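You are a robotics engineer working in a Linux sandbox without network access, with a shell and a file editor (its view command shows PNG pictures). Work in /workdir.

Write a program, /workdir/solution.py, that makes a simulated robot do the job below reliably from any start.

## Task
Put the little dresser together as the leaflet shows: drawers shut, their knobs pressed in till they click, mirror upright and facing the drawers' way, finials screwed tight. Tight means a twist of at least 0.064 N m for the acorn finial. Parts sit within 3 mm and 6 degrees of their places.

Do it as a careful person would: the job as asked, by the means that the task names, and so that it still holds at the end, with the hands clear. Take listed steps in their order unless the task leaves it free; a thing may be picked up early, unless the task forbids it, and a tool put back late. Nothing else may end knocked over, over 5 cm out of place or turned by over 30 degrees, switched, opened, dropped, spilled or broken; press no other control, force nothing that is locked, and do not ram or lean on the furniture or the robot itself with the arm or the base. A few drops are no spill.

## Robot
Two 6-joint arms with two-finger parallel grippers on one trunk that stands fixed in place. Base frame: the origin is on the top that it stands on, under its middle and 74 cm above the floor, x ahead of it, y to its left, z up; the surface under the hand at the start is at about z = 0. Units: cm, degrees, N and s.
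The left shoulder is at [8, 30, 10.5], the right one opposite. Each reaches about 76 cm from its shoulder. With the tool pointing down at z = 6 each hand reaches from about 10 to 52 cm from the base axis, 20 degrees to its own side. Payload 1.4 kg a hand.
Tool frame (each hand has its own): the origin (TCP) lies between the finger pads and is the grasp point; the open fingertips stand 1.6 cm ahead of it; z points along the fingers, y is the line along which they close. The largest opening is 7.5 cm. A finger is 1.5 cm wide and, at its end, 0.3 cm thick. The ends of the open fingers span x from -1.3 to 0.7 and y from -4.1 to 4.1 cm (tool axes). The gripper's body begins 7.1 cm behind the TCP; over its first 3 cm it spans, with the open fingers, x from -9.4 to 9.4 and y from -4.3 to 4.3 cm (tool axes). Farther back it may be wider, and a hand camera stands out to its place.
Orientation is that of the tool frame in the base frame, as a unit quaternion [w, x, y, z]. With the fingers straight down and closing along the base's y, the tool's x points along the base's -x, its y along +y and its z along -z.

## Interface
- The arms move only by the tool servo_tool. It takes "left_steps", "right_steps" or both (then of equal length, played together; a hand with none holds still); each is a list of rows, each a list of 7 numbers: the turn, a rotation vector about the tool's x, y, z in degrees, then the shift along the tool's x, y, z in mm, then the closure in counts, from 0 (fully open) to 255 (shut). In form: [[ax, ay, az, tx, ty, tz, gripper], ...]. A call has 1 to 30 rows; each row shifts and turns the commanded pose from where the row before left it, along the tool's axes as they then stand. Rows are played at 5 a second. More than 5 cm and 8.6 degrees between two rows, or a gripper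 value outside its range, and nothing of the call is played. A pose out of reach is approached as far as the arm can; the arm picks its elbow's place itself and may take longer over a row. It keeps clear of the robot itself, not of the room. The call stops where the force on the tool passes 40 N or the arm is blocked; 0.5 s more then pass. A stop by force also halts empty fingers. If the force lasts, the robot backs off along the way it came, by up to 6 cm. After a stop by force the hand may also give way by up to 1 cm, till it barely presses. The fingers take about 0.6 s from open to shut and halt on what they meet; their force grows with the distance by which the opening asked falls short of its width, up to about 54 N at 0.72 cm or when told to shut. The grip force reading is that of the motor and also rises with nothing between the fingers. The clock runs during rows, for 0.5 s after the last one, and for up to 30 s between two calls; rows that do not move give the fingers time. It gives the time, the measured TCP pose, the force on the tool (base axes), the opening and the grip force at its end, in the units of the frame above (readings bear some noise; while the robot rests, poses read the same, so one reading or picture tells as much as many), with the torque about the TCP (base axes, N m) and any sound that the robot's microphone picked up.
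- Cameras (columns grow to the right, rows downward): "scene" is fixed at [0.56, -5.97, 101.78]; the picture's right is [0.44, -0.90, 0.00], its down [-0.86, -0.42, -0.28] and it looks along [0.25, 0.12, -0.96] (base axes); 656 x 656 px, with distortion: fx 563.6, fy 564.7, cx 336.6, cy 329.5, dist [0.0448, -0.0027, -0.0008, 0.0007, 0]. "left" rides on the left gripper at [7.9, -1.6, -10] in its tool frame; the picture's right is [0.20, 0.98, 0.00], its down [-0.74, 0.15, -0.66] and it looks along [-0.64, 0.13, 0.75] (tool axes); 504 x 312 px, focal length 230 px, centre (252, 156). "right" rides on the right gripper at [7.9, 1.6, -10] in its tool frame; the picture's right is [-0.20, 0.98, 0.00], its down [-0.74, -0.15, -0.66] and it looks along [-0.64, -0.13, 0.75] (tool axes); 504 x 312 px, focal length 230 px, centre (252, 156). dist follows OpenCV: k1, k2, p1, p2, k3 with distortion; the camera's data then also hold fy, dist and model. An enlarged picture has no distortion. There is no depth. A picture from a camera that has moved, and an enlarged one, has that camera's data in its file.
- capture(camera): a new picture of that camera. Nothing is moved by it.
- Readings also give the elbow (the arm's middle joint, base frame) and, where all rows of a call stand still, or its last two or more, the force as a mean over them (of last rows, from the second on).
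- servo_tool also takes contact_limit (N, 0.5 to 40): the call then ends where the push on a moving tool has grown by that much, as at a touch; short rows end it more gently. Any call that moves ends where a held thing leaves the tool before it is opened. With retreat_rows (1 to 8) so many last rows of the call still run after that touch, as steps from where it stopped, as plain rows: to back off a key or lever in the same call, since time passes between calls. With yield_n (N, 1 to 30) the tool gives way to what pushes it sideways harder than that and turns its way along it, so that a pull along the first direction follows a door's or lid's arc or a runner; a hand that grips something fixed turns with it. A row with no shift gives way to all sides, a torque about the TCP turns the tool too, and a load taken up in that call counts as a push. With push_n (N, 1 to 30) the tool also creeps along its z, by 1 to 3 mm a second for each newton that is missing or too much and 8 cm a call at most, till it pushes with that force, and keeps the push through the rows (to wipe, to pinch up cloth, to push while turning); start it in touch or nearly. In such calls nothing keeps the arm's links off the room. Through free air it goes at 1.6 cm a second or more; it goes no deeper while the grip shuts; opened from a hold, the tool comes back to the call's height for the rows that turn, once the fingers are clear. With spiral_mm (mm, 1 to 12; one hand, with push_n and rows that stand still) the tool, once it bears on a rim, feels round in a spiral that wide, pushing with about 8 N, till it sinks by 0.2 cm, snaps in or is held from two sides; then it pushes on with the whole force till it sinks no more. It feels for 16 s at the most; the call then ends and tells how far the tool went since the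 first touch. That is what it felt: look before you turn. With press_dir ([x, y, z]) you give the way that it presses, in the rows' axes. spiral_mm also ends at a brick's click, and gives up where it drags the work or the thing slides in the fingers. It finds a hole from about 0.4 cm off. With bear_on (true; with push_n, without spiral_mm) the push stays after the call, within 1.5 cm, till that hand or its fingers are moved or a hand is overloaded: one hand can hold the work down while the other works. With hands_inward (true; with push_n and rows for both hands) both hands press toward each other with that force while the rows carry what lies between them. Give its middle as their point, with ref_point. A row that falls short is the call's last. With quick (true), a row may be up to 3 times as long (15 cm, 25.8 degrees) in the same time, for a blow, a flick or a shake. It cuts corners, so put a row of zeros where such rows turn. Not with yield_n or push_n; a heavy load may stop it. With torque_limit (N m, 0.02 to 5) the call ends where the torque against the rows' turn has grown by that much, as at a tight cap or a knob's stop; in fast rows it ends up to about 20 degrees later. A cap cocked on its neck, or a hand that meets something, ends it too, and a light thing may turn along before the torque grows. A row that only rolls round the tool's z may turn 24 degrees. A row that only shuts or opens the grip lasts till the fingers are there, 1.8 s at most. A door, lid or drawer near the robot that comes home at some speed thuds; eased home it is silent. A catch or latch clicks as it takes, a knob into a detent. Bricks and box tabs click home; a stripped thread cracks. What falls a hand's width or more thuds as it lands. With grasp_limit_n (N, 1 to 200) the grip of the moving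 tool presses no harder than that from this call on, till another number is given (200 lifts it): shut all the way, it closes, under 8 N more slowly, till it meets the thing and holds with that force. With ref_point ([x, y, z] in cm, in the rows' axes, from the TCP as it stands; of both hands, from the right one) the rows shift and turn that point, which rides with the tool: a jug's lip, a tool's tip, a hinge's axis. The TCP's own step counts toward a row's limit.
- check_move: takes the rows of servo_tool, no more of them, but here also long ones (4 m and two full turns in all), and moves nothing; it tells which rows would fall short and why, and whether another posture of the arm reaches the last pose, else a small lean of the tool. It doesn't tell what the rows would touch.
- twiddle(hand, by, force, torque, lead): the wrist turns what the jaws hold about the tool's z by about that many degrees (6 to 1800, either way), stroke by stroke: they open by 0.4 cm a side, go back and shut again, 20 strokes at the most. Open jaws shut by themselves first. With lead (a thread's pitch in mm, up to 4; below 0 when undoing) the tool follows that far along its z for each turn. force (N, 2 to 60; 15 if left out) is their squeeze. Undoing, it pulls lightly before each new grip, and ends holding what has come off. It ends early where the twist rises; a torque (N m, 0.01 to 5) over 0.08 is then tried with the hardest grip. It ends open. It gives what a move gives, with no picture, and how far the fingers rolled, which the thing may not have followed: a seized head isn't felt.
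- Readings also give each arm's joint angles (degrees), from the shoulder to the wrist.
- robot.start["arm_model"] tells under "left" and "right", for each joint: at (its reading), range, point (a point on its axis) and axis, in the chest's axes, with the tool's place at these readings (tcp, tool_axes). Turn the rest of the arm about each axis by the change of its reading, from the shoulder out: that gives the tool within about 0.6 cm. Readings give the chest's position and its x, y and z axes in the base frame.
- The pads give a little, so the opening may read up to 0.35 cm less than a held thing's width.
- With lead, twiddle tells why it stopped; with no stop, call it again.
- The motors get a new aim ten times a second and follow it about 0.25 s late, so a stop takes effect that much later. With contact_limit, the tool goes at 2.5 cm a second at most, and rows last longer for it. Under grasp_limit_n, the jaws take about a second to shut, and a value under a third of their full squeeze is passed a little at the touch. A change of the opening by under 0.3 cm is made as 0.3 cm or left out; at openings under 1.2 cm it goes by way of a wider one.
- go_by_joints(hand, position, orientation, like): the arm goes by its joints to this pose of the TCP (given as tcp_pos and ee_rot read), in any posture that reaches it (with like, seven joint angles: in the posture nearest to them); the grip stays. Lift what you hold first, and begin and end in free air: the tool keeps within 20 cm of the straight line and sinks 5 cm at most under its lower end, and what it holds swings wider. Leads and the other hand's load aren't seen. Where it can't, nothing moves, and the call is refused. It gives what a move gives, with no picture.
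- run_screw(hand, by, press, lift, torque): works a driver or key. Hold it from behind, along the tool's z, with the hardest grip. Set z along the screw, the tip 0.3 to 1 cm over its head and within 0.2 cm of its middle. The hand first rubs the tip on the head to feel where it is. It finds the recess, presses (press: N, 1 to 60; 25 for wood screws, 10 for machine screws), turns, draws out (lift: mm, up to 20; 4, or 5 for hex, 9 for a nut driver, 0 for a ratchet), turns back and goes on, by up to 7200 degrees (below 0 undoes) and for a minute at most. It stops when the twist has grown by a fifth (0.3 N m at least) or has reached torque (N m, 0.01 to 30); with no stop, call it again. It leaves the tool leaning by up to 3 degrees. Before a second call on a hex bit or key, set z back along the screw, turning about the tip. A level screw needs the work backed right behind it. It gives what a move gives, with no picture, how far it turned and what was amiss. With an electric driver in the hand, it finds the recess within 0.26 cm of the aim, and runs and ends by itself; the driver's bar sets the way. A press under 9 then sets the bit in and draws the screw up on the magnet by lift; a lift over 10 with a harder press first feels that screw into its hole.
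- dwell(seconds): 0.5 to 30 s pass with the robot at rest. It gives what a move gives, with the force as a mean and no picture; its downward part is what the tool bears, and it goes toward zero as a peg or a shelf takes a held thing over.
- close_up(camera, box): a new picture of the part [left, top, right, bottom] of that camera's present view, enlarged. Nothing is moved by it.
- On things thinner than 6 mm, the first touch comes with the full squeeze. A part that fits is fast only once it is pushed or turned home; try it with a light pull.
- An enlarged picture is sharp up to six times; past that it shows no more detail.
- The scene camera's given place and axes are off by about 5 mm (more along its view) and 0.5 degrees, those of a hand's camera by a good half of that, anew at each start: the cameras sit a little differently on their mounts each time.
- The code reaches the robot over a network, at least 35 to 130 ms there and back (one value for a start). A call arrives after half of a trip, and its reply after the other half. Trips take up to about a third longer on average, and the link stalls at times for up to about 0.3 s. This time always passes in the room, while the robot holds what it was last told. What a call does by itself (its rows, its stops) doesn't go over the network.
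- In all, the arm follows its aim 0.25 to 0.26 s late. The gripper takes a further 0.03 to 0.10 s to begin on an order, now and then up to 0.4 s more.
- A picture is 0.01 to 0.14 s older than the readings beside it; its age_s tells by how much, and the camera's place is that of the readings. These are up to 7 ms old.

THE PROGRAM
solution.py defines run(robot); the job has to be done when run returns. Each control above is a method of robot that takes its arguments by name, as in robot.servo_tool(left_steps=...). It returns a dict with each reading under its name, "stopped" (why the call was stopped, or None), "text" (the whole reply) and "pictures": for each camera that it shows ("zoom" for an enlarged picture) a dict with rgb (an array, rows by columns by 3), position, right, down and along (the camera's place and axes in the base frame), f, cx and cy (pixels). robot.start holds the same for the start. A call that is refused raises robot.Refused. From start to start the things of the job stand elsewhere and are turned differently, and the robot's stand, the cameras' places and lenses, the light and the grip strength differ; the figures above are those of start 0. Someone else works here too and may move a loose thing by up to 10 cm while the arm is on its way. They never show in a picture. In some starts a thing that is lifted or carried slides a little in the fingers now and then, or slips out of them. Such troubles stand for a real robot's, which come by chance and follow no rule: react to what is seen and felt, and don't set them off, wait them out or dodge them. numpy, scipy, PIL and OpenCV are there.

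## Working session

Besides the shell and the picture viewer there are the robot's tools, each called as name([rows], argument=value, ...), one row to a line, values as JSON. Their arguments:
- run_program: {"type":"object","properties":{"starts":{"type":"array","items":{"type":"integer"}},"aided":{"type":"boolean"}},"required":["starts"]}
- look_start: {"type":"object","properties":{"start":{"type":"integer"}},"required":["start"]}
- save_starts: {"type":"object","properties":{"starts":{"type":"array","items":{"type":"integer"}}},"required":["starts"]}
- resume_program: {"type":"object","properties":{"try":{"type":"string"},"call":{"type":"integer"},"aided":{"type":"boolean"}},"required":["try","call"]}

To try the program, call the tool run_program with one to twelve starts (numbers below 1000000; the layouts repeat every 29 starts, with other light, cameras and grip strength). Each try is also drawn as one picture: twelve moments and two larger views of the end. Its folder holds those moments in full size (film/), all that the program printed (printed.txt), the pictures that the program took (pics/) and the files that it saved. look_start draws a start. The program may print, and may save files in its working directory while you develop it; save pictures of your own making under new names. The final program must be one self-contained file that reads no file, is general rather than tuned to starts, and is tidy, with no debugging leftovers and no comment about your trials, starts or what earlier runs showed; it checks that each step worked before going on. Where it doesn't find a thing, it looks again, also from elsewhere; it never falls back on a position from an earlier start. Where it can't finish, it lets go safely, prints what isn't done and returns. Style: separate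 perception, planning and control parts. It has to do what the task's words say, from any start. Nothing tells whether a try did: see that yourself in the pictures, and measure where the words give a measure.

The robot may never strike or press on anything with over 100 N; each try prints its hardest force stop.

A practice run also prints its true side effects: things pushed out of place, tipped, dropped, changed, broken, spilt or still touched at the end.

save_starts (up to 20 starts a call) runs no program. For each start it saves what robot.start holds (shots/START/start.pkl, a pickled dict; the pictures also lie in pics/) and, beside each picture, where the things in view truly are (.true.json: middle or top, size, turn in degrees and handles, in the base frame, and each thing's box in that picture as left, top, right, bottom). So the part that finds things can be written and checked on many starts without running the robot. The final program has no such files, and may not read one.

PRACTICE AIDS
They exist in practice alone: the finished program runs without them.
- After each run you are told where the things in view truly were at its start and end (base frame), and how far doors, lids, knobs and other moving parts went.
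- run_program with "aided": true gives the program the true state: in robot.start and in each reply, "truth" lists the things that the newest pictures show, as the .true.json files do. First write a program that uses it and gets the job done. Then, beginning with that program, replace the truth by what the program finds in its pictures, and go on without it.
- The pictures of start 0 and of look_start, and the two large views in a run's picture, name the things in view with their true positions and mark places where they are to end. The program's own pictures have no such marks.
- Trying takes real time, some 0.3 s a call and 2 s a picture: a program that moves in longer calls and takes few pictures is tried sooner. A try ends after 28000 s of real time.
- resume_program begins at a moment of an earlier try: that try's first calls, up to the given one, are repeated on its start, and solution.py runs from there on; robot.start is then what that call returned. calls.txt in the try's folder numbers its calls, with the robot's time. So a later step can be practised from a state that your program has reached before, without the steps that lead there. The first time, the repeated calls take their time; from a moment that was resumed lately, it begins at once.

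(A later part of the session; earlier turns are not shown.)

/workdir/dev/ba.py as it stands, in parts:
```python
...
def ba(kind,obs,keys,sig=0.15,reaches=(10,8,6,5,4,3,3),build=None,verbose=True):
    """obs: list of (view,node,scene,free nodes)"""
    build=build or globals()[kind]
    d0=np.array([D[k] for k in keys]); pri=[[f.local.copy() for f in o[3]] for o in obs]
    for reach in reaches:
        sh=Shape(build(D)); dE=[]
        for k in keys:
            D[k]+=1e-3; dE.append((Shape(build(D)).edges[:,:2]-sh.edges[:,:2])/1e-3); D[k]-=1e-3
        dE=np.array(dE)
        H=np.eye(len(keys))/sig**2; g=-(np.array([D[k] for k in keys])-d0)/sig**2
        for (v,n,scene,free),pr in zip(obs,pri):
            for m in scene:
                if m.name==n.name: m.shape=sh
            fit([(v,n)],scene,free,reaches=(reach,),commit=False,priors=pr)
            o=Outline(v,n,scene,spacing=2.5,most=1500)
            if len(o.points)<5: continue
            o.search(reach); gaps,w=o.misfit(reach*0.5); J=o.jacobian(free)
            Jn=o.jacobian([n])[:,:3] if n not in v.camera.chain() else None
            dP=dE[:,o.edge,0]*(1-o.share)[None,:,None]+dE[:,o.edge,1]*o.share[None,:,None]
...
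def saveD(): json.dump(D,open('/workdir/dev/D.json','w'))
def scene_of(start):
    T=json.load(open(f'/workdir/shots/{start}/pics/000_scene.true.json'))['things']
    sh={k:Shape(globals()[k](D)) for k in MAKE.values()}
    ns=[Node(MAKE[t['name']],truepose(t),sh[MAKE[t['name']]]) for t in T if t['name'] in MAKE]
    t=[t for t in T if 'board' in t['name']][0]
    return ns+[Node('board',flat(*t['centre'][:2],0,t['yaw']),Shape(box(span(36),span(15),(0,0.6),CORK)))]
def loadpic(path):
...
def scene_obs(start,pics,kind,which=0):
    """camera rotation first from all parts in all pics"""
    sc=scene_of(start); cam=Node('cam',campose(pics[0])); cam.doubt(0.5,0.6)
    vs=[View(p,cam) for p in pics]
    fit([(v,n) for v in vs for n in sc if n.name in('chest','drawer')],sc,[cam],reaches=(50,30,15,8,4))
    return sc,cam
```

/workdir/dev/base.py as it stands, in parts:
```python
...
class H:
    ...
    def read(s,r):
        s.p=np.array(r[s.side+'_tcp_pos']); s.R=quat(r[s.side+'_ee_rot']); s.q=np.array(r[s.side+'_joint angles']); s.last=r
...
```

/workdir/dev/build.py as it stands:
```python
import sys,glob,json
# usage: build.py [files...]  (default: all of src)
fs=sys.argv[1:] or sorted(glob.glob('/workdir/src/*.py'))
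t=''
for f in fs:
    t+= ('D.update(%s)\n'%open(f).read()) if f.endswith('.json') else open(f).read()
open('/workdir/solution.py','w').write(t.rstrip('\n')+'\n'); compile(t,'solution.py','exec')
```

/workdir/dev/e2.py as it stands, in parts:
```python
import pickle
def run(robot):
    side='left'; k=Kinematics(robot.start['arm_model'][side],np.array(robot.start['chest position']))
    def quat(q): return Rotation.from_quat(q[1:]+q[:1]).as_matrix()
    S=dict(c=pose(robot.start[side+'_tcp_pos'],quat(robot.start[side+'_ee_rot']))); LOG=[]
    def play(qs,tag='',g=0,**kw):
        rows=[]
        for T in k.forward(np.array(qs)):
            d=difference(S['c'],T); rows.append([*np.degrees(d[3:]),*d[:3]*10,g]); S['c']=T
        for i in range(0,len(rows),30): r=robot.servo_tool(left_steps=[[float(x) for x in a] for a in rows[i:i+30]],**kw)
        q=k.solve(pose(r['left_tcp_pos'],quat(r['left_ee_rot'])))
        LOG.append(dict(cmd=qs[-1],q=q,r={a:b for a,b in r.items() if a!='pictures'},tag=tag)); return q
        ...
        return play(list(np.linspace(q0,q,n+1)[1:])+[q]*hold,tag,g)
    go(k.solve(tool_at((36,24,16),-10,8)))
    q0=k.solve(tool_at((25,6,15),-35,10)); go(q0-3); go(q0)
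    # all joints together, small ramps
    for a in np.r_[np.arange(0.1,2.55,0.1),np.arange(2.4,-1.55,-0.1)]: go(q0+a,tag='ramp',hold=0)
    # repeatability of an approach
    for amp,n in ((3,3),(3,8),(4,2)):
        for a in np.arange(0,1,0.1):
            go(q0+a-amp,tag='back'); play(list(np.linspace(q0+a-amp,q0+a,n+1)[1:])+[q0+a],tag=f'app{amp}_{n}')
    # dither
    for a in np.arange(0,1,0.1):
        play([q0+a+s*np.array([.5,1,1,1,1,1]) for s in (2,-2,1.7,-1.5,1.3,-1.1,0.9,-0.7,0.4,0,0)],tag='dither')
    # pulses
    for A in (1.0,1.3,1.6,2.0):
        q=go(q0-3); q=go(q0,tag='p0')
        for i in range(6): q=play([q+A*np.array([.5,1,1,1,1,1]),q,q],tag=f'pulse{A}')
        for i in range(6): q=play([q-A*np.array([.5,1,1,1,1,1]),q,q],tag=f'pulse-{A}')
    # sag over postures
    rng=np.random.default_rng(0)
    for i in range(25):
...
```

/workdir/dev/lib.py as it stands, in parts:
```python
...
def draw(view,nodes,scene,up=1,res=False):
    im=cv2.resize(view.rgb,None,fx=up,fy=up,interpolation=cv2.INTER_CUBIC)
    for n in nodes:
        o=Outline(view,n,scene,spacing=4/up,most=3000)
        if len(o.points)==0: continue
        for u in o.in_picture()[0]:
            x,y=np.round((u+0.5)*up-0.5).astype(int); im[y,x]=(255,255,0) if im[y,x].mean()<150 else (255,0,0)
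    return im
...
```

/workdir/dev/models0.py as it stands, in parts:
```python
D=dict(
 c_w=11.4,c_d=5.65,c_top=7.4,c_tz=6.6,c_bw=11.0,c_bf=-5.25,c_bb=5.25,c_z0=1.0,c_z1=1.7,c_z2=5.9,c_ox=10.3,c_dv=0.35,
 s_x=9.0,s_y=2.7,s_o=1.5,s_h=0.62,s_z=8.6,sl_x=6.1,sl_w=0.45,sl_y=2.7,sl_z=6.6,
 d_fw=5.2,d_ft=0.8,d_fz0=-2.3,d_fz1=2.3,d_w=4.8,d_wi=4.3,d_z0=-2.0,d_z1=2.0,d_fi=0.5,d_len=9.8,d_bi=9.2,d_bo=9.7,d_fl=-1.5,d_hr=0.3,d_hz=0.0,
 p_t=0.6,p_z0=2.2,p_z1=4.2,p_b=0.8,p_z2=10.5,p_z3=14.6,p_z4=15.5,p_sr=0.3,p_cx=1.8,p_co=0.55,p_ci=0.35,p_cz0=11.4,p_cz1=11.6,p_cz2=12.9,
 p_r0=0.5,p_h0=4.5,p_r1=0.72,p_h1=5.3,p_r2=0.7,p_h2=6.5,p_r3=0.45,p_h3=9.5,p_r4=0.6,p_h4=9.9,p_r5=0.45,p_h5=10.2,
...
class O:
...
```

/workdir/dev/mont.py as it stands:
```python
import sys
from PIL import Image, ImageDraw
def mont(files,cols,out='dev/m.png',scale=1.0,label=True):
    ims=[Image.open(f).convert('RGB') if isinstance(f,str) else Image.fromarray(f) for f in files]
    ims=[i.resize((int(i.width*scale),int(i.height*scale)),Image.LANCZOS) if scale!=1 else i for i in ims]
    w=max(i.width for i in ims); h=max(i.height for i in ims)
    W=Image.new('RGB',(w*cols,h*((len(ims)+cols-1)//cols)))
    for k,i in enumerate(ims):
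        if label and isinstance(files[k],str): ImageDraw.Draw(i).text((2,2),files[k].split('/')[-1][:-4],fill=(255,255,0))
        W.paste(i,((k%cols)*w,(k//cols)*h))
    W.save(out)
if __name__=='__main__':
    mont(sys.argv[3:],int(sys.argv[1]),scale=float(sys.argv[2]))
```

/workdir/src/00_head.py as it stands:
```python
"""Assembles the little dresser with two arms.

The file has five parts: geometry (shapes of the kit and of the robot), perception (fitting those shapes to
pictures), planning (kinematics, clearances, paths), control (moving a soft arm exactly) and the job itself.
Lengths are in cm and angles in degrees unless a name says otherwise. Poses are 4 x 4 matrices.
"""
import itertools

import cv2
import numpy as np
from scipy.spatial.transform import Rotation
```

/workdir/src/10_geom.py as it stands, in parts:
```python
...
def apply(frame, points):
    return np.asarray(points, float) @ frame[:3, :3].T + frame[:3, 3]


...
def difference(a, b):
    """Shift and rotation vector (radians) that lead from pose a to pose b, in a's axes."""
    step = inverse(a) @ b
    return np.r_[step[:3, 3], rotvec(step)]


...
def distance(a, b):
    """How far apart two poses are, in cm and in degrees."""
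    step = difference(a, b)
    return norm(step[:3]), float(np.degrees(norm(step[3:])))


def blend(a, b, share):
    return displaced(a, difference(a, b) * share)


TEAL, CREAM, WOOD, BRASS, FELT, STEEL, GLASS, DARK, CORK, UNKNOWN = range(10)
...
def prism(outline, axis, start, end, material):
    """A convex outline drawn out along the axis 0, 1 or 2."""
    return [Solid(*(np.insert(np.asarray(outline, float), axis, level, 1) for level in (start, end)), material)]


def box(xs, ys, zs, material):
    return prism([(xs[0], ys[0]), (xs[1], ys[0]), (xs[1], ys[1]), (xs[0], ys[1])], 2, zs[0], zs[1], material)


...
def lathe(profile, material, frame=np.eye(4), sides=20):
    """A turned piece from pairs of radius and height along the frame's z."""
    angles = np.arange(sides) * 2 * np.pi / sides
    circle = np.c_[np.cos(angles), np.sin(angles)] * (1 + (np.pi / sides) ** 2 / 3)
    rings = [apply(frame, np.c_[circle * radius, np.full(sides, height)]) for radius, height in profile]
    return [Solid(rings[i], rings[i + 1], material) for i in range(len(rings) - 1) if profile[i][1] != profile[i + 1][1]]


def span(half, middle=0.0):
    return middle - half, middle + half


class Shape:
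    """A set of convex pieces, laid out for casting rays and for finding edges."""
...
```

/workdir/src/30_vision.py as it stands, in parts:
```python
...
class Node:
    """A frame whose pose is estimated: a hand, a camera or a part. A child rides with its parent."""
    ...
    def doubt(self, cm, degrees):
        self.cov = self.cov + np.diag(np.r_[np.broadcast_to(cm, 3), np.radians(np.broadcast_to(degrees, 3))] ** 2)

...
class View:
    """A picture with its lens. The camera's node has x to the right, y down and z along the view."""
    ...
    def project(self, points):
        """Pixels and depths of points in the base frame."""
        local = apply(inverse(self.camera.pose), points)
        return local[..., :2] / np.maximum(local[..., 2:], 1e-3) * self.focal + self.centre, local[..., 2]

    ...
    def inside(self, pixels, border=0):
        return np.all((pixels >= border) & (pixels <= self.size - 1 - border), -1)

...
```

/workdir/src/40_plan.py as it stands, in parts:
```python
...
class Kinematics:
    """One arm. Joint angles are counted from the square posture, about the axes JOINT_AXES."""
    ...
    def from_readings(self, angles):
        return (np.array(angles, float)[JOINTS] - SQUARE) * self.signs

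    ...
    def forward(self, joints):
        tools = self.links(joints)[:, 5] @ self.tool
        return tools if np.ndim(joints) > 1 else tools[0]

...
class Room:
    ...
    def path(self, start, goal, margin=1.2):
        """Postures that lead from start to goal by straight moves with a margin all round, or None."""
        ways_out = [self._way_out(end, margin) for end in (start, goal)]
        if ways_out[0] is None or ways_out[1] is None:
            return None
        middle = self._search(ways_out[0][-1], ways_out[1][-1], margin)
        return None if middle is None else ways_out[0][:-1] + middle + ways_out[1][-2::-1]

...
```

run_program(starts=[0,16])

```text
start 0: the program crashed; ended at 5 s after 3 calls; force stops 0; side effects: none; picture: runs/009_start0/film.png
truly, at the start (base frame, cm): little teal chest middle [26.8, 3.8, 4.9], turned -90.0 degrees; little drawer middle [21.5, 24.2, 2.8], turned -90.0 degrees; little drawer middle [35.0, 24.3, 2.8], turned -90.0 degrees; scalloped rail middle [26.4, -19.7, 2.4], turned -90.0 degrees; mirror post middle [19.3, -14.3, 8.4], turned -90.0 degrees; mirror post middle [19.4, -20.3, 8.4], turned 90.0 degrees; arched mirror middle [34.4, -19.7, 7.8], turned -90.0 degrees; brass drawer knob middle [20.7, 35.3, 2.4], turned -90.0 degrees; brass drawer knob middle [28.7, 35.3, 2.4], turned -90.0 degrees; acorn finial middle [16.5, -26.1, 1.8], turned 158.0 degrees; acorn finial middle [29.7, -29.8, 1.8], turned 124.0 degrees; yellow t-shirt middle [58.9, 20.6, 3.5], its own corners (two of the hem, then the upper outer ends) [[61.3, 14.6, 0.1], [56.6, 19.7, 0.1], [60.0, 31.2, 0.1], [62.8, 23.0, 0.1]], the middle of its top edge [61.0, 22.2, 7.7], 17% lying open; dresser leaflet middle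 [58.4, -11.0, 13.3], turned -90.0 degrees; dresser project board middle [28.7, 3.8, 1.4], turned -90.0 degrees
truly, at the end (base frame, cm): little teal chest middle [26.8, 3.8, 4.9], turned -90.0 degrees; little drawer middle [21.5, 24.2, 2.8], turned -90.0 degrees; little drawer middle [35.0, 24.3, 2.8], turned -90.0 degrees; scalloped rail middle [26.4, -19.7, 2.4], turned -90.0 degrees; mirror post middle [19.3, -14.3, 8.4], turned -90.0 degrees; mirror post middle [19.4, -20.3, 8.4], turned 90.0 degrees; arched mirror middle [34.4, -19.7, 7.8], turned -90.0 degrees; acorn finial middle [16.5, -26.1, 1.8], turned 158.0 degrees; acorn finial middle [29.7, -29.8, 1.8], turned 124.0 degrees; dresser project board middle [28.7, 3.8, 1.4], turned -90.0 degrees; dresser leaflet middle [58.4, -11.0, 13.3], turned -90.0 degrees; yellow t-shirt middle [58.9, 20.6, 3.5], its own corners (two of the hem, then the upper outer ends) [[61.3, 14.6, 0.1], [56.6, 19.7, 0.1], [60.0, 31.2, 0.1], [62.8, 23.0, 0.1]], the middle of its top edge [61.0, 22.2, 7.7], 17% lying open
Traceback (most recent call last):
  File "solution.py", line 459, in run
    q0=k.solve(tool_at((25,6,15),-35,10)); go(q0-3); go(q0)
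                                                     ~~^^^^
  File "solution.py", line 457, in go
    return play(list(np.linspace(q0,q,n+1)[1:])+[q]*hold,tag,g)
  File "solution.py", line 452, in play
    for i in range(0,len(rows),30): r=robot.servo_tool(left_steps=[[float(x) for x in a] for a in rows[i:i+30]],**kw)
                                      ~~~~~~~~~~~~~~~~^^^^^^^^^^^^^^^^^^^^^^^^^^^^^^^^^^^^^^^^^^^^^^^^^^^^^^^^^^^^^^^
Refused: row 1 steps farther than a row can; nothing moved

start 16: the program crashed; ended at 5 s after 3 calls; force stops 0; side effects: none; picture: runs/009_start16/film.png
truly, at the start (base frame, cm): little teal chest middle [28.2, 5.5, 4.9], turned -90.0 degrees; little drawer middle [22.9, 26.0, 2.8], turned -90.0 degrees; little drawer middle [36.4, 26.0, 2.8], turned -90.0 degrees; scalloped rail middle [27.5, -18.0, 2.4], turned -90.0 degrees; mirror post middle [20.5, -12.5, 8.4], turned -90.0 degrees; mirror post middle [20.5, -18.5, 8.4], turned 90.0 degrees; arched mirror middle [35.5, -18.0, 7.8], turned -90.0 degrees; brass drawer knob middle [22.3, 37.0, 2.4], turned -90.0 degrees; brass drawer knob middle [30.3, 37.0, 2.4], turned -90.0 degrees; acorn finial middle [15.1, -27.5, 1.7], turned -176.0 degrees; yellow t-shirt middle [58.9, 20.6, 3.5], its own corners (two of the hem, then the upper outer ends) [[61.3, 14.6, 0.1], [56.6, 19.7, 0.1], [60.0, 31.2, 0.1], [62.8, 23.0, 0.1]], the middle of its top edge [61.0, 22.2, 7.7], 17% lying open; dresser leaflet middle [57.9, -13.0, 13.3], turned -93.0 degrees; dresser project board middle [30.0, 5.5, 1.4], turned -90.0 degrees
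truly, at the end (base frame, cm): little teal chest middle [28.2, 5.5, 4.9], turned -90.0 degrees; little drawer middle [22.9, 26.0, 2.8], turned -90.0 degrees; little drawer middle [36.4, 26.0, 2.8], turned -90.0 degrees; scalloped rail middle [27.5, -18.0, 2.4], turned -90.0 degrees; mirror post middle [20.5, -12.5, 8.4], turned -90.0 degrees; mirror post middle [20.5, -18.5, 8.4], turned 90.0 degrees; arched mirror middle [35.5, -18.0, 7.8], turned -90.0 degrees; brass drawer knob middle [30.3, 37.0, 2.4], turned -90.0 degrees; acorn finial middle [15.1, -27.5, 1.7], turned -176.0 degrees; dresser project board middle [30.0, 5.5, 1.4], turned -90.0 degrees; dresser leaflet middle [57.9, -13.0, 13.3], turned -93.0 degrees; yellow t-shirt middle [58.9, 20.6, 3.5], its own corners (two of the hem, then the upper outer ends) [[61.3, 14.6, 0.1], [56.6, 19.7, 0.1], [60.0, 31.2, 0.1], [62.8, 23.0, 0.1]], the middle of its top edge [61.0, 22.2, 7.7], 17% lying open
Traceback (most recent call last):
  File "solution.py", line 459, in run
    q0=k.solve(tool_at((25,6,15),-35,10)); go(q0-3); go(q0)
                                                     ~~^^^^
  File "solution.py", line 457, in go
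    return play(list(np.linspace(q0,q,n+1)[1:])+[q]*hold,tag,g)
  File "solution.py", line 452, in play
    for i in range(0,len(rows),30): r=robot.servo_tool(left_steps=[[float(x) for x in a] for a in rows[i:i+30]],**kw)
                                      ~~~~~~~~~~~~~~~~^^^^^^^^^^^^^^^^^^^^^^^^^^^^^^^^^^^^^^^^^^^^^^^^^^^^^^^^^^^^^^^
Refused: row 1 steps farther than a row can; nothing moved
```

```bash
cd /workdir; python3 - <<'E'
s=open('dev/e2.py').read()
s=s.replace("d=difference(S['c'],T); rows.append([*np.degrees(d[3:]),*d[:3]*10,g]); S['c']=T",
"""cm,dg=distance(S['c'],T); n=int(max(cm/4.8,dg/8.4))+1; A=S['c']
            for i in range(n):
                U=blend(A,T,(i+1)/n); d=difference(S['c'],U); rows.append([*np.degrees(d[3:]),*d[:3]*10,g]); S['c']=U""")
s=s.replace("q0+a-amp","q0+a-amp*V").replace("def run(robot):","V=np.array([1,1,1,-1,1,1])\ndef run(robot):").replace("q0+a","q0+a*V").replace("np.array([.5,1,1,1,1,1])","np.array([.5,1,1,-1,1,1])").replace("q0-3","q0-3*V").replace("q-3","q-3*V").replace("q+3","q+3*V")
open('dev/e2.py','w').write(s)
E
python3 dev/build.py src/00_head.py src/10_geom.py src/40_plan.py dev/e2.py
```

```text
(no output)
```

run_program(starts=[0,16])

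```text
start 0: the program ran to its end; ended at 388 s after 283 calls; force stops 0; side effects: none; picture: runs/010_start0/film.png
truly, at the start (base frame, cm): little teal chest middle [26.8, 3.8, 4.9], turned -90.0 degrees; little drawer middle [21.5, 24.2, 2.8], turned -90.0 degrees; little drawer middle [35.0, 24.3, 2.8], turned -90.0 degrees; scalloped rail middle [26.4, -19.7, 2.4], turned -90.0 degrees; mirror post middle [19.3, -14.3, 8.4], turned -90.0 degrees; mirror post middle [19.4, -20.3, 8.4], turned 90.0 degrees; arched mirror middle [34.4, -19.7, 7.8], turned -90.0 degrees; brass drawer knob middle [20.7, 35.3, 2.4], turned -90.0 degrees; brass drawer knob middle [28.7, 35.3, 2.4], turned -90.0 degrees; acorn finial middle [16.5, -26.1, 1.8], turned 158.0 degrees; acorn finial middle [29.7, -29.8, 1.8], turned 124.0 degrees; yellow t-shirt middle [58.9, 20.6, 3.5], its own corners (two of the hem, then the upper outer ends) [[61.3, 14.6, 0.1], [56.6, 19.7, 0.1], [60.0, 31.2, 0.1], [62.8, 23.0, 0.1]], the middle of its top edge [61.0, 22.2, 7.7], 17% lying open; dresser leaflet middle [58.4, -11.0, 13.3], turned -90.0 degrees; dresser project board middle [28.7, 3.8, 1.4], turned -90.0 degrees
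truly, at the end (base frame, cm): little teal chest middle [26.8, 3.8, 4.9], turned -90.0 degrees; little drawer middle [21.5, 24.2, 2.8], turned -90.0 degrees; little drawer middle [35.0, 24.3, 2.8], turned -90.0 degrees; scalloped rail middle [26.4, -19.7, 2.4], turned -90.0 degrees; mirror post middle [19.3, -14.3, 8.4], turned -90.0 degrees; mirror post middle [19.4, -20.3, 8.4], turned 90.0 degrees; arched mirror middle [34.4, -19.7, 7.8], turned -90.0 degrees; brass drawer knob middle [20.7, 35.3, 2.4], turned -90.0 degrees; brass drawer knob middle [28.7, 35.3, 2.4], turned -90.0 degrees; acorn finial middle [16.5, -26.1, 1.8], turned 158.0 degrees; acorn finial middle [29.7, -29.8, 1.8], turned 124.0 degrees; dresser leaflet middle [58.4, -11.0, 13.3], turned -90.0 degrees; yellow t-shirt middle [58.9, 20.6, 3.5], its own corners (two of the hem, then the upper outer ends) [[61.3, 14.6, 0.1], [56.6, 19.7, 0.1], [60.0, 31.2, 0.1], [62.8, 23.0, 0.1]], the middle of its top edge [61.0, 22.2, 7.7], 17% lying open; dresser project board middle [28.7, 3.8, 1.4], turned -90.0 degrees

start 16: the program ran to its end; ended at 389 s after 283 calls; force stops 0; side effects: none; picture: runs/010_start16/film.png
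truly, at the start (base frame, cm): little teal chest middle [28.2, 5.5, 4.9], turned -90.0 degrees; little drawer middle [22.9, 26.0, 2.8], turned -90.0 degrees; little drawer middle [36.4, 26.0, 2.8], turned -90.0 degrees; scalloped rail middle [27.5, -18.0, 2.4], turned -90.0 degrees; mirror post middle [20.5, -12.5, 8.4], turned -90.0 degrees; mirror post middle [20.5, -18.5, 8.4], turned 90.0 degrees; arched mirror middle [35.5, -18.0, 7.8], turned -90.0 degrees; brass drawer knob middle [22.3, 37.0, 2.4], turned -90.0 degrees; brass drawer knob middle [30.3, 37.0, 2.4], turned -90.0 degrees; acorn finial middle [15.1, -27.5, 1.7], turned -176.0 degrees; yellow t-shirt middle [58.9, 20.6, 3.5], its own corners (two of the hem, then the upper outer ends) [[61.3, 14.6, 0.1], [56.6, 19.7, 0.1], [60.0, 31.2, 0.1], [62.8, 23.0, 0.1]], the middle of its top edge [61.0, 22.2, 7.7], 17% lying open; dresser leaflet middle [57.9, -13.0, 13.3], turned -93.0 degrees; dresser project board middle [30.0, 5.5, 1.4], turned -90.0 degrees
truly, at the end (base frame, cm): little teal chest middle [34.9, 2.4, 4.9], turned -89.0 degrees; little drawer middle [22.9, 26.0, 2.8], turned -90.0 degrees; little drawer middle [36.4, 26.0, 2.8], turned -90.0 degrees; scalloped rail middle [27.5, -18.0, 2.4], turned -90.0 degrees; mirror post middle [20.5, -12.5, 8.4], turned -90.0 degrees; mirror post middle [20.5, -18.5, 8.4], turned 90.0 degrees; arched mirror middle [35.5, -18.0, 7.8], turned -90.0 degrees; brass drawer knob middle [22.3, 37.0, 2.4], turned -90.0 degrees; brass drawer knob middle [30.3, 37.0, 2.4], turned -90.0 degrees; acorn finial middle [15.1, -27.5, 1.7], turned -176.0 degrees; dresser leaflet middle [57.9, -13.0, 13.3], turned -93.0 degrees; yellow t-shirt middle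 [58.9, 20.6, 3.5], its own corners (two of the hem, then the upper outer ends) [[61.3, 14.6, 0.1], [56.6, 19.7, 0.1], [60.0, 31.2, 0.1], [62.8, 23.0, 0.1]], the middle of its top edge [61.0, 22.2, 7.7], 17% lying open; dresser project board middle [30.0, 5.5, 1.4], turned -90.0 degrees
```

```bash
cd /workdir; cat > dev/t6.py <<'E'
from lib import *
V=np.array([1,1,1,-1,1,1])
np.set_printoptions(precision=2,suppress=True,linewidth=250)
for st in (0,16):
    LOG,S=pickle.load(open(f'runs/010_start{st}/log.pkl','rb'))
    q0=LOG[2]['cmd']; tags=list(dict.fromkeys(e['tag'] for e in LOG))
    sel=lambda t:(np.array([e['cmd'] for e in LOG if e['tag']==t]),np.array([e['q'] for e in LOG if e['tag']==t]))
    c,q=sel('ramp')
    for j in range(5): print(j,' '.join('%d'%round(x*100) for x in (np.diff(q,axis=0)*V)[:,j]))
    for t in tags:
        c,q=sel(t)
        if t[:3] in('app','dit') : print(t,'lead',((c-q)*V).mean(0),'sd',(c-q).std(0))
        if t[:3]=='pul': print(t,[' '.join('%d'%round(x*100) for x in (np.diff(q,axis=0)*V)[:,j]) for j in range(5)])
    cu,qu=sel('up'); cd,qd=sel('down'); print(len(cu))
    g=((cu-qu)+(cd-qd))/2; f=((cu-qu)-(cd-qd))/2*V
    print('g',g.mean(0),g.std(0),'f',f.mean(0),f.std(0))
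E
python3 dev/t6.py
```

```text
0 9 -3 22 2 18 -1 11 20 6 -2 25 14 8 4 -5 25 2 33 -7 2 22 27 5 14 6 -1 -3 -4 -12 -6 -7 0 2 -4 -2 -8 -17 -10 -19 -12 -14 -17 7 -20 -3 -16 -2 -10 -18 -10 -16 -3 -9 0 -4 -11 -16 -5 -46 -3 9 -20 -11 -3
1 6 17 9 4 21 10 -3 8 0 22 -1 18 27 7 7 11 3 4 -3 9 -6 18 5 67 -10 -1 9 -1 6 -1 1 0 -4 0 0 1 -6 2 -12 -3 0 -2 0 -1 2 1 -2 -17 4 -10 -11 -40 1 1 17 -27 -34 8 -49 1 0 5 -45 2
2 19 8 -8 3 5 -3 43 2 12 0 8 25 1 15 -4 -11 28 23 21 -1 21 16 5 -1 11 2 -11 1 -7 1 -1 -2 3 -2 -3 -4 9 -5 4 -1 -2 3 -7 -13 -7 -18 1 -6 -25 -27 -24 3 -4 4 -35 8 7 -18 1 -8 -21 -40 4 -5
3 24 12 -8 6 5 8 23 21 11 0 7 27 -4 13 6 1 22 12 17 2 24 19 11 -8 10 0 -10 0 -2 0 0 -2 4 -2 -3 -3 9 -2 7 -5 -2 -1 -35 -5 -14 -16 2 -7 -7 -24 -20 2 -2 8 -44 4 5 -29 -1 -7 -22 -27 -3 -6
4 -1 21 -7 0 13 42 3 5 1 14 -2 3 7 36 18 -2 -6 1 44 10 5 2 -1 7 6 0 -6 1 1 1 -1 0 -9 0 0 0 -9 1 -2 1 0 2 -22 8 -6 1 -28 -2 -3 -19 -2 -18 0 -27 -2 -14 -5 -13 -7 0 -19 8 -15 -16
app3_3 lead [0.48 0.9  0.65 1.01 0.77 0.78] sd [0.08 0.16 0.17 0.13 0.1  0.18]
app3_8 lead [0.57 1.   0.64 0.83 0.61 0.78] sd [0.09 0.15 0.18 0.12 0.11 0.11]
app4_2 lead [0.44 0.58 0.7  1.04 0.57 0.88] sd [0.09 0.18 0.19 0.2  0.17 0.09]
dither lead [ 0.21 -0.05 -0.39 -0.16 -0.46 -0.24] sd [0.05 0.16 0.09 0.08 0.08 0.07]
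pulse1.0 ['-1 -7 -9 -8 0', '-9 -2 10 -7 -3', '11 2 -12 8 4', '11 3 -15 11 0', '6 17 21 7 0']
pulse-1.0 ['-10 -5 -8 -13 -1', '7 0 -5 -1 -1', '-8 0 6 -1 6', '-8 0 0 -2 11', '11 0 1 0 -9']
pulse1.3 ['4 -4 2 -7 5', '3 2 1 2 7', '30 -1 3 8 -6', '5 -1 -2 8 -5', '23 27 9 27 9']
pulse-1.3 ['0 -7 2 -14 -23', '0 -8 8 -1 0', '-3 9 -8 1 -7', '-2 10 -10 -1 -13', '0 6 -7 1 12']
pulse1.6 ['-8 0 2 -3 1', '4 -3 19 9 12', '16 26 -9 15 4', '-1 9 -3 4 -13', '32 21 23 30 24']
pulse-1.6 ['-14 -30 -30 -36 -22', '-8 -3 -2 4 4', '7 3 0 -7 -4', '5 -1 -3 -4 -11', '-10 3 3 3 -6']
pulse2.0 ['-16 10 -12 -1 0', '12 22 23 19 34', '52 37 41 48 36', '31 7 15 18 11', '52 37 54 53 46']
pulse-2.0 ['-22 -31 -26 -21 -21', '-3 7 -6 -6 7', '-12 -35 -20 -6 -13', '-31 -39 -27 -22 -38', '3 -5 0 -6 6']
22
g [ 0.51 -0.04 -0.16 -0.16 -0.58 -0.06] [0.17 0.22 0.27 0.21 0.15 0.17] f [0.36 0.47 0.92 1.28 0.98 0.88] [0.1  0.25 0.17 0.17 0.14 0.12]
0 27 30 -13 6 4 24 4 23 -3 -3 1 25 18 24 -1 -1 23 2 27 21 22 1 1 1 -1 -3 -9 -3 2 -1 -12 -2 2 -2 -11 2 -4 -10 -20 -12 -11 1 -26 -9 -29 7 -6 -2 -6 -26 -8 3 -6 -24 0 -31 1 -24 -8 -3 0 -12 0 -30
1 -5 -4 9 -3 4 68 0 13 20 -4 1 0 7 8 3 47 3 -3 3 45 -3 2 6 -6 -1 14 0 0 -6 -1 0 0 -6 0 -1 4 -1 -1 -7 2 5 6 -17 0 6 -9 2 -2 3 -1 -6 -18 0 -20 -6 -10 -7 -2 -15 -8 -30 0 -1 -11
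2 31 30 16 38 7 -2 3 -3 -13 16 6 34 -4 2 12 -1 1 7 22 7 7 -5 20 18 -3 -16 2 4 4 2 5 0 7 -3 -5 -4 -1 -4 9 -4 -13 -4 17 -2 -11 9 -7 -2 -26 -18 -2 14 -43 9 -4 -30 0 -9 -17 -4 7 -23 -10 -22
3 27 26 18 29 11 -1 2 -5 -8 14 7 35 -2 10 25 -3 4 5 16 6 5 -4 20 28 -4 -18 1 4 5 0 4 0 8 -3 -7 -4 -2 -11 1 -3 -8 -16 5 -3 -15 -12 -4 -20 -17 -19 2 12 -30 -2 -3 -25 -2 -3 -31 5 5 -29 -5 -17
4 -3 -3 56 10 0 -5 0 2 47 20 0 -2 8 -1 49 11 -2 1 -8 9 -2 44 10 -5 0 4 2 0 -10 0 1 0 -10 0 1 -17 1 10 1 2 1 -14 -9 1 -5 -24 -43 4 -10 1 7 -47 -19 8 -10 -1 -11 8 0 -46 -24 10 -11 0
app3_3 lead [0.34 0.7  1.28 1.17 0.79 0.92] sd [0.13 0.18 0.27 0.17 0.14 0.14]
app3_8 lead [0.32 0.78 1.12 1.03 0.64 0.86] sd [0.07 0.17 0.25 0.18 0.1  0.13]
app4_2 lead [0.23 0.6  0.93 1.06 0.57 0.96] sd [0.13 0.22 0.32 0.28 0.14 0.18]
dither lead [-0.07 -0.28 -0.1   0.01 -0.29 -0.08] sd [0.11 0.12 0.2  0.12 0.1  0.09]
pulse1.0 ['-7 1 11 5 5', '-5 1 9 9 -6', '5 -2 -20 -8 18', '3 0 -10 -5 13', '17 0 -2 10 -1']
pulse-1.0 ['-4 3 -1 4 -9', '2 0 2 -2 -2', '-2 0 -5 2 3', '-8 0 -3 0 1', '10 0 0 -1 1']
pulse1.3 ['9 -2 -10 15 -1', '12 -13 2 5 -3', '-9 16 0 -10 3', '-3 17 -2 -9 4', '9 23 28 24 17']
pulse-1.3 ['0 -4 4 4 -2', '0 -1 6 -4 5', '3 -2 -4 -2 -7', '2 -2 -24 -22 -28', '0 1 -4 3 -4']
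pulse1.6 ['0 8 22 6 6', '-3 5 -4 11 2', '5 23 4 20 0', '5 10 0 5 -1', '18 29 40 38 24']
pulse-1.6 ['3 5 -8 -1 -8', '0 -7 15 -5 -4', '-25 1 -30 -22 -39', '-39 -30 -41 -35 -37', '1 -6 -3 -7 -10']
pulse2.0 ['4 4 24 9 18', '15 55 34 46 62', '1 -23 23 -1 -6', '-1 -9 32 4 0', '46 44 37 43 45']
pulse-2.0 ['4 -8 -2 1 -1', '-3 0 -7 10 -4', '-9 -62 -44 -43 -54', '-39 -65 -54 -60 -61', '-22 -17 -17 -20 -19']
22
g [-0.09 -0.12  0.02 -0.23 -0.12  0.19] [0.25 0.2  0.33 0.24 0.23 0.18] f [0.28 0.59 0.93 1.09 0.84 0.91] [0.13 0.22 0.24 0.17 0.13 0.11]
```

```bash
cd /workdir
python3 - <<'E'
import sys; sys.path.insert(0,'dev')
from lib import *
LOG,S=pickle.load(open(f'runs/010_start0/log.pkl','rb')); k=Kinematics(S['arm_model']['left'],np.array(S['chest position']))
qj=np.array([k.from_readings(e['r']['left_joint angles']) for e in LOG]); q=np.array([e['q'] for e in LOG])
print((q-qj).mean(0),(q-qj).std(0))
print(np.diff(qj[28:50],axis=0).T)
print((np.array([e['r']['left_tcp_pos'] for e in LOG])-k.forward(qj)[:,:3,3]).std(0)*10)
L=pickle.load(open(f'runs/007_start19/log.pkl','rb'))
a=L[4]['pic']['rgb']; b=L[5]['pic']['rgb']; c=L[7]['pic']['rgb']
up=lambda a,x,y,w,h,s:cv2.resize(a[y:y+h,x:x+w],None,fx=s,fy=s,interpolation=cv2.INTER_CUBIC)
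mont([up(b,220,60,200,290,3),up(b,220,330,200,290,3),up(c,270,290,200,290,3)],3)
E
```

```text
[ 0.01  0.03 -0.05  0.03 -0.   -0.01] [0.05 0.06 0.07 0.06 0.06 0.06]
[[ 0.  -0.1  0.  -0.1 -0.1  0.   0.   0.   0.   0.  -0.1 -0.3  0.  -0.2 -0.1 -0.2 -0.1  0.  -0.2  0.  -0.2]
 [ 0.   0.   0.   0.   0.   0.   0.   0.   0.   0.   0.  -0.1  0.   0.   0.   0.   0.   0.   0.  -0.1  0. ]
 [ 0.1  0.   0.   0.   0.   0.  -0.1  0.   0.   0.   0.   0.   0.   0.   0.  -0.1  0.   0.  -0.2  0.  -0.1]
 [ 0.   0.   0.   0.   0.   0.   0.   0.   0.   0.   0.   0.   0.   0.   0.   0.   0.1  0.3  0.   0.2  0.1]
 [ 0.   0.   0.   0.   0.   0.   0.  -0.1  0.   0.  -0.1  0.   0.   0.   0.   0.   0.  -0.1  0.  -0.1  0. ]
 [ 0.   0.   0.   0.   0.   0.   0.  -0.1  0.   0.   0.   0.   0.   0.   0.  -0.1  0.  -0.3  0.   0.  -0.1]]
[0.22 0.2  0.23]
```

View /workdir/dev/m.png

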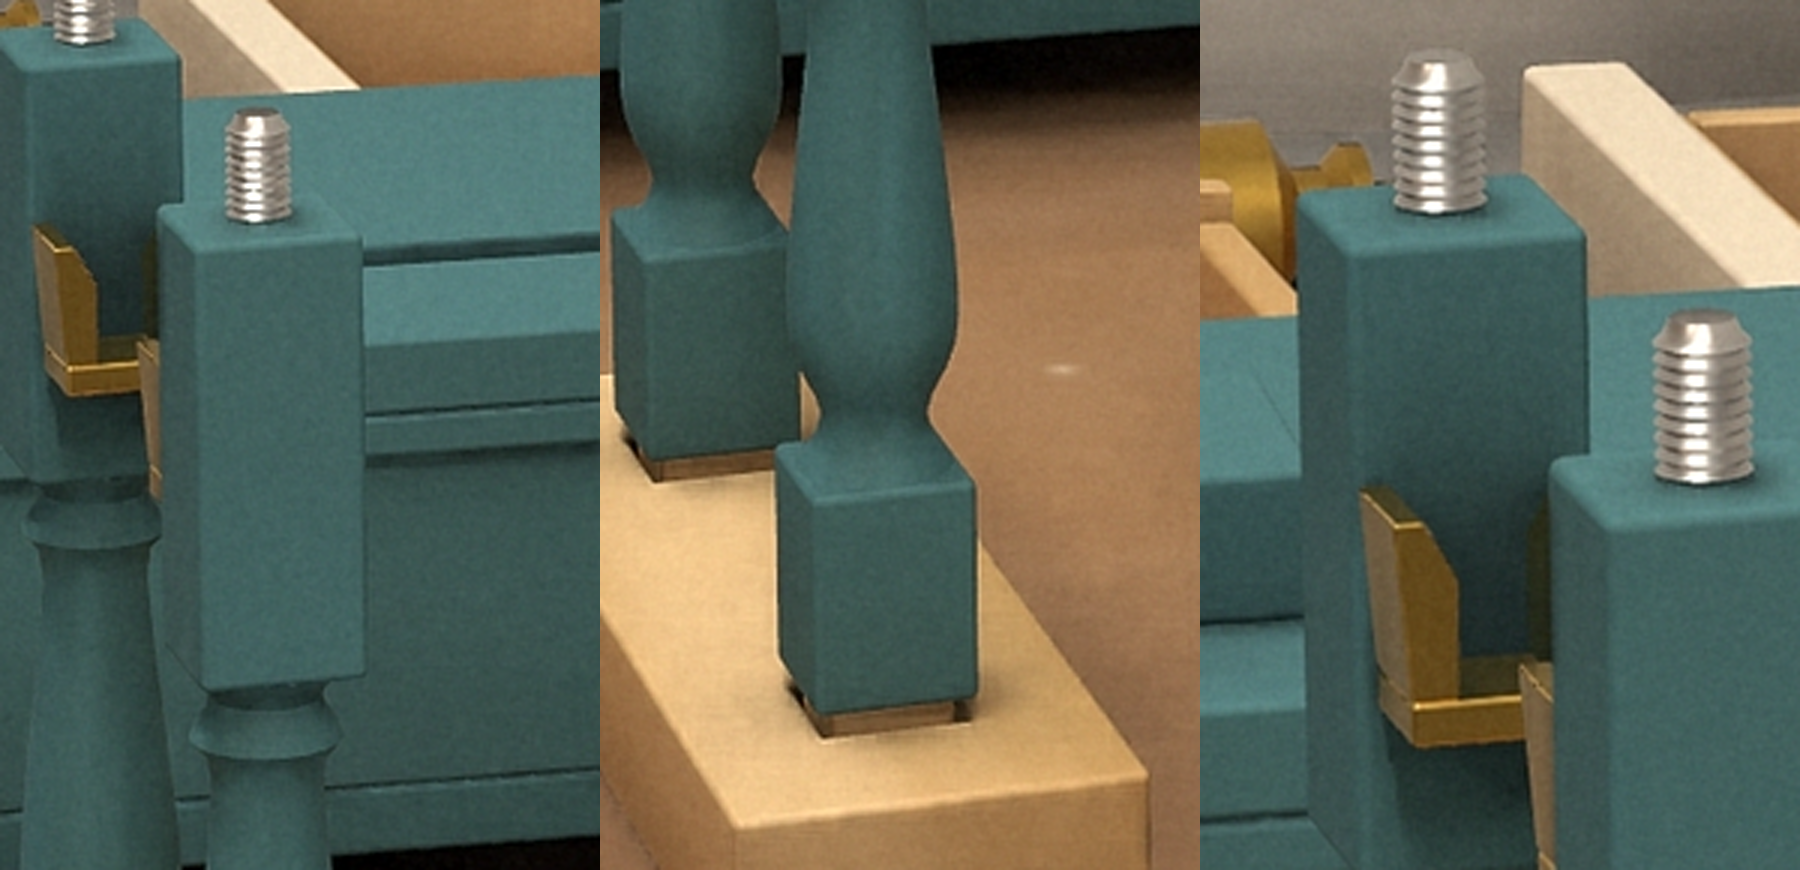

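```bash
cd /workdir; cat >> dev/models0.py <<'E'

# ---- second generation
D.update(q_t=0.6,q_z0=2.4,q_z1=4.4,q_b=0.8,q_z2=10.4,q_z3=14.5,q_z4=15.5,q_sr=0.3,q_cx=1.8,q_co=0.55,q_ci=0.3,q_cz0=11.1,q_cz1=11.35,q_cz2=12.6,q_cz3=12.1,q_ct=0.7,q_cu=0.55,
 q_r0=0.75,q_r1=0.5,q_h1=4.9,q_r2=0.74,q_h2=5.5,q_r3=0.77,q_h3=6.0,q_r4=0.68,q_h4=7.2,q_r5=0.48,q_h5=9.5,q_r6=0.5,q_h6=9.75,q_r7=0.67,q_h7=9.95,q_r8=0.5,q_h8=10.25,q_r9=0.6)
def post(d):
    d=O(d)
    S=box(span(d.q_t),span(d.q_t),(0,d.q_z0),WOOD)+box(span(d.q_b),span(d.q_b),(d.q_z0,d.q_z1),TEAL)+box(span(d.q_b),span(d.q_b),(d.q_z2,d.q_z3),TEAL)
    S+=lathe([(d.q_r0,d.q_z1)]+[(getattr(d,f'q_r{i}'),getattr(d,f'q_h{i}')) for i in range(1,9)]+[(d.q_r9,d.q_z2)],TEAL,sides=14)
    S+=lathe([(d.q_sr,d.q_z3),(d.q_sr,d.q_z4-0.13),(d.q_sr-0.1,d.q_z4)],STEEL,sides=14)
    S+=box((d.q_b,d.q_cx),span(d.q_co),(d.q_cz0,d.q_cz1),BRASS)
    for s in (-1,1): S+=prism([(s*d.q_ci,d.q_cz1),(s*d.q_co,d.q_cz1),(s*d.q_ct,d.q_cz2),(s*d.q_cu,d.q_cz2),(s*d.q_ci,d.q_cz3)],0,d.q_b,d.q_cx,BRASS)
    return S
D.update(n_r0=0.35,n_z0=-2.3,n_r=1.0,n_z1=-1.9,n_z2=-0.95,n_r3=0.45,n_z3=-0.7,n_r4=0.4,n_z4=-0.4,n_rc=0.7,n_z5=-0.15,n_rp=0.28,n_z6=0.9,n_rt=0.18,n_z7=0.75)
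def knob(d):
    d=O(d)
    return lathe([(d.n_r0,d.n_z0),(d.n_r,d.n_z1),(d.n_r,d.n_z2),(d.n_r3,d.n_z3),(d.n_r4,d.n_z4),(d.n_rc,d.n_z5),(d.n_rc,0),(d.n_rp,0),(d.n_rp,d.n_z7),(d.n_rt,d.n_z6)],BRASS)
D.update(a_r0=0.9,a_r1=0.88,a_z1=0.1,a_r2=0.7,a_z2=0.55,a_r3=0.9,a_z3=1.2,a_r4=1.2,a_z4=1.65,a_r5=1.15,a_z5=2.3,a_r6=0.7,a_z6=3.0,a_r7=0.15,a_z7=3.4)
def finial(d):
    d=O(d)
    return lathe([(d.a_r0,0)]+[(getattr(d,f'a_r{i}'),getattr(d,f'a_z{i}')) for i in range(1,8)],CREAM)
D.update(b_w=36,b_d=15,b_z=0.6,bp_x0=15.8,bp_x1=26.2,bp_y0=-11.5,bp_y1=-7.5,bp_z=2.8,br_x=23.5,br_l=5,br_y=-2.5,br_i=0.5,br_o=1.3,br_z=1.4,
  bm_x=23.5,bm_l=5,bm_y=5.5,bm_i=0.7,bm_o=1.7,bm_z=2.6,bk_x=-31.5,bk_w=1.2,bk_y0=-10,bk_y1=-6.8,bk_z=1.4,bk_i=0.7,bk_o=0.95,bk_h=1.6)
def board(d):
    d=O(d); S=box(span(d.b_w),span(d.b_d),(0,d.b_z),CORK)+box((d.bp_x0,d.bp_x1),(d.bp_y0,d.bp_y1),(d.b_z,d.bp_z),WOOD)
    for s in (-1,1):
        S+=box(span(d.br_l,d.br_x),(d.br_y+s*d.br_i,d.br_y+s*d.br_o),(d.b_z,d.br_z),WOOD)+box(span(d.bm_l,d.bm_x),(d.bm_y+s*d.bm_i,d.bm_y+s*d.bm_o),(d.b_z,d.bm_z),WOOD)
    for y in (0,8):
        S+=box(span(d.bk_w,d.bk_x),(d.bk_y0+y,d.bk_y1+y),(d.b_z,d.bk_z),WOOD)
        for s in (-1,1): S+=box((d.bk_x+s*d.bk_i,d.bk_x+s*d.bk_o),(d.bk_y0+y+.1,d.bk_y1+y-.1),(d.bk_z,d.bk_h),WOOD)
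    return S
E
python3 - <<'E'
s=open('dev/ba.py').read()
s=s.replace("Shape(box(span(36),span(15),(0,0.6),CORK))","Shape(board(D))")
s+='''
def zoom_obs(kinds,sets=((0,'007_start0'),(17,'007_start17'),(19,'007_start19')),margin=60,deg=2):
    obs={k:[] for k in kinds}
    for st,files in sets:
        L=pickle.load(open(f'runs/{files}/log.pkl','rb')); pics=[l['pic'] for l in L]
        sc,cam=scene_obs(st,pics[:3],None)
        for p in pics:
            for i,n in enumerate(sc):
                if n.name in obs:
                    c=Node('c',cam.pose); v=View(p,c); u=v.project(apply(n.pose,n.shape.middle))[0]
                    if n.name=='board' or v.inside(u,margin):
                        s2=[Node(m.name,m.pose,m.shape) for m in sc]; s2[i].doubt(0.15,deg); c.doubt((0.01,0.01,0.5),0.01)
                        obs[n.name].append((v,s2[i],s2,[c,s2[i]],st))
    return obs
def crop(o,size=500,up=None):
    v,n,sc=o[:3]; u=v.project(apply(n.pose,n.shape.corners))[0]; lo=np.clip(u.min(0)-8,0,v.size-1).astype(int); hi=np.clip(u.max(0)+8,0,v.size-1).astype(int)
    up=up or size/max((hi-lo).max(),1); im=draw(v,[n],sc,up); lo=(lo*up).astype(int); hi=(hi*up).astype(int)
    return im[lo[1]:hi[1]+1,lo[0]:hi[0]+1]
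'''
s=s.replace("for (v,n,scene,free),pr in","for (v,n,scene,free,*_),pr in")
open('dev/ba.py','w').write(s)
E
cat > dev/t7.py <<'E'
from ba import *
obs=zoom_obs(['post','knob','finial','rail','mirror','board'])
for k,os_ in obs.items():
    keep=[]
    for o in os_:
        pr=[f.local.copy() for f in o[3]]
        r=fit([(o[0],o[1])],o[2],o[3],reaches=(15,10,6,4),commit=False).get(o[1],(0,0))
        keep.append((o[4],round(float(r[0]),2),r[1]))
    print(k,keep)
pickle.dump(obs,open('/tmp/obs.pkl','wb'))
E
python3 dev/t7.py
```

```text
post [(0, 0.56, 438), (0, 0.61, 379), (0, 0.57, 422), (0, 0.63, 371), (0, 0.57, 425), (0, 0.56, 438), (17, 0.35, 450), (17, 0.36, 450), (17, 0.32, 450), (19, 0.49, 399), (19, 0.54, 411), (19, 0.46, 450), (19, 0.5, 450), (19, 0.48, 450), (19, 0.5, 450)]
knob [(0, 0.55, 189), (0, 0.54, 194), (0, 0.56, 185), (0, 0.55, 193), (17, 0.57, 178), (17, 0.58, 174), (17, 0.54, 166), (17, 0.59, 171), (17, 0.54, 168), (19, 0.55, 50), (19, 0.55, 89), (19, 0.58, 62), (19, 0.55, 52), (19, 0.56, 86)]
finial [(0, 0.08, 131), (0, 0.08, 139), (0, 0.1, 168), (17, 0.79, 31), (17, 0.83, 34), (17, 0.25, 238), (17, 0.71, 40), (19, 0.28, 114), (19, 0.25, 177), (19, 0.26, 140), (19, 0.26, 130), (19, 0.38, 272), (19, 0.24, 198)]
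rail [(0, 0.68, 337), (0, 0.69, 272), (0, 0.68, 323), (17, 0.16, 373), (17, 0.25, 199), (17, 0.17, 297), (19, 0.52, 349), (19, 0.58, 246), (19, 0.56, 231), (19, 0.45, 345)]
mirror [(0, 0.48, 450), (0, 0.42, 450), (17, 0.4, 450), (19, 0.15, 450)]
board [(0, 0.76, 161), (0, 0.41, 282), (0, 0.7, 114), (0, 0.5, 450), (0, 0.52, 450), (0, 0.54, 450), (0, 0.64, 450), (0, 0.29, 450), (0, 0.4, 450), (0, 0.66, 450), (0, 0.65, 442), (17, 0.85, 245), (17, 0.59, 450), (17, 0.81, 120), (17, 0.22, 450), (17, 0.16, 450), (17, 0.18, 450), (17, 0.41, 450), (17, 0.63, 450), (17, 0.6, 450), (17, 0.21, 426), (17, 0.09, 339), (19, 0.6, 249), (19, 0.91, 145), (19, 0.0, 0), (19, 0.37, 450), (19, 0.52, 324), (19, 0.54, 450), (19, 0.36, 372), (19, 0.0, 0), (19, 0.45, 450), (19, 0.4, 365)]
```

```bash
cd /workdir; cat > dev/t7.py <<'E'
from ba import *
obs=zoom_obs(['post','knob','finial','rail','mirror','board'])
K=lambda p,ex=():[k for k in D if k.split('_')[0] in p and k not in ex]
o=[x for x in obs['post'] if x[4]!=17]
ba('post',o,K(['q'],('q_z4','q_cx','q_t')),reaches=(10,8,6,5,4,3,3)); ims=[crop(o[i],700) for i in (-3,0)]
o=[x for x in obs['knob'] if x[4]!=19]
ba('knob',o,K(['n'],('n_r',)),reaches=(10,8,6,5,4,3,3)); ims+=[crop(o[i],420) for i in (0,-1)]
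o=[x for x in obs['rail'] if x[4]!=17]
ba('rail',o,K(['r'],('r_h',)),reaches=(10,8,6,5,4,3,3)); ims+=[crop(o[i],440) for i in (0,-3)]
o=obs['mirror'][:3]
for x in obs['mirror']: x[1].doubt(0.3,5)
ba('mirror',o,K(['m'],('m_t','m_px')),sig=0.4,reaches=(25,20,15,10,8,6,5,4,3,3)); ims+=[crop(o[i],440) for i in (0,2)]
saveD(); mont(ims,4)
E
python3 dev/t7.py
```

```text
post q_z0=2.032(0.028) q_z1=4.119(0.023) q_b=0.784(0.002) q_z2=10.254(0.012) q_z3=14.445(0.007) q_sr=0.299(0.002) q_co=0.665(0.006) q_ci=0.375(0.005) q_cz0=11.393(0.015) q_cz1=11.499(0.019) q_cz2=12.847(0.015) q_cz3=12.567(0.032) q_ct=0.755(0.004) q_cu=0.555(0.004) q_r0=0.809(0.008) q_r1=0.476(0.012) q_h1=4.629(0.024) q_r2=0.784(0.011) q_h2=5.416(0.046) q_r3=0.815(0.005) q_h3=5.732(0.040) q_r4=0.700(0.007) q_h4=7.089(0.056) q_r5=0.475(0.017) q_h5=9.500(0.149) q_r6=0.648(0.009) q_h6=9.474(0.014) q_r7=0.536(0.017) q_h7=9.915(0.060) q_r8=0.545(0.100) q_h8=10.249(0.150) q_r9=0.600(0.150)
[0.72, 0.72, 0.73, 0.73, 0.72, 0.71, 0.65, 0.69, 0.65, 0.69, 0.66, 0.69]
knob n_r0=0.751(0.065) n_z0=-2.151(0.027) n_z1=-2.015(0.010) n_z2=-1.011(0.009) n_r3=0.478(0.026) n_z3=-0.711(0.013) n_r4=0.453(0.014) n_z4=-0.393(0.010) n_rc=0.663(0.007) n_z5=-0.197(0.009) n_rp=0.271(0.006) n_z6=0.881(0.020) n_rt=0.179(0.026) n_z7=0.731(0.026)
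[0.77, 0.78, 0.79, 0.76, 0.69, 0.69, 0.63, 0.69, 0.6]
rail r_w=6.026(0.016) r_t=0.400(0.001) r_s=1.830(0.028) r_h1=3.198(0.008) r_h2=3.001(0.008) r_x1=1.557(0.010) r_x2=4.024(0.012)
[0.85, 0.83, 0.85, 0.77, 0.78, 0.77, 0.75]
mirror m_w=6.693(0.011) m_f=-0.473(0.135) m_m=0.290(0.135) m_b=0.695(0.135) m_s=10.151(0.032) m_fr=1.179(0.005) m_pz=7.778(0.038) m_pr=0.263(0.010) m_py=0.053(0.137) m_g=0.075(0.135) m_e=2.032(0.013)
[0.77, 0.78, 0.71]
```

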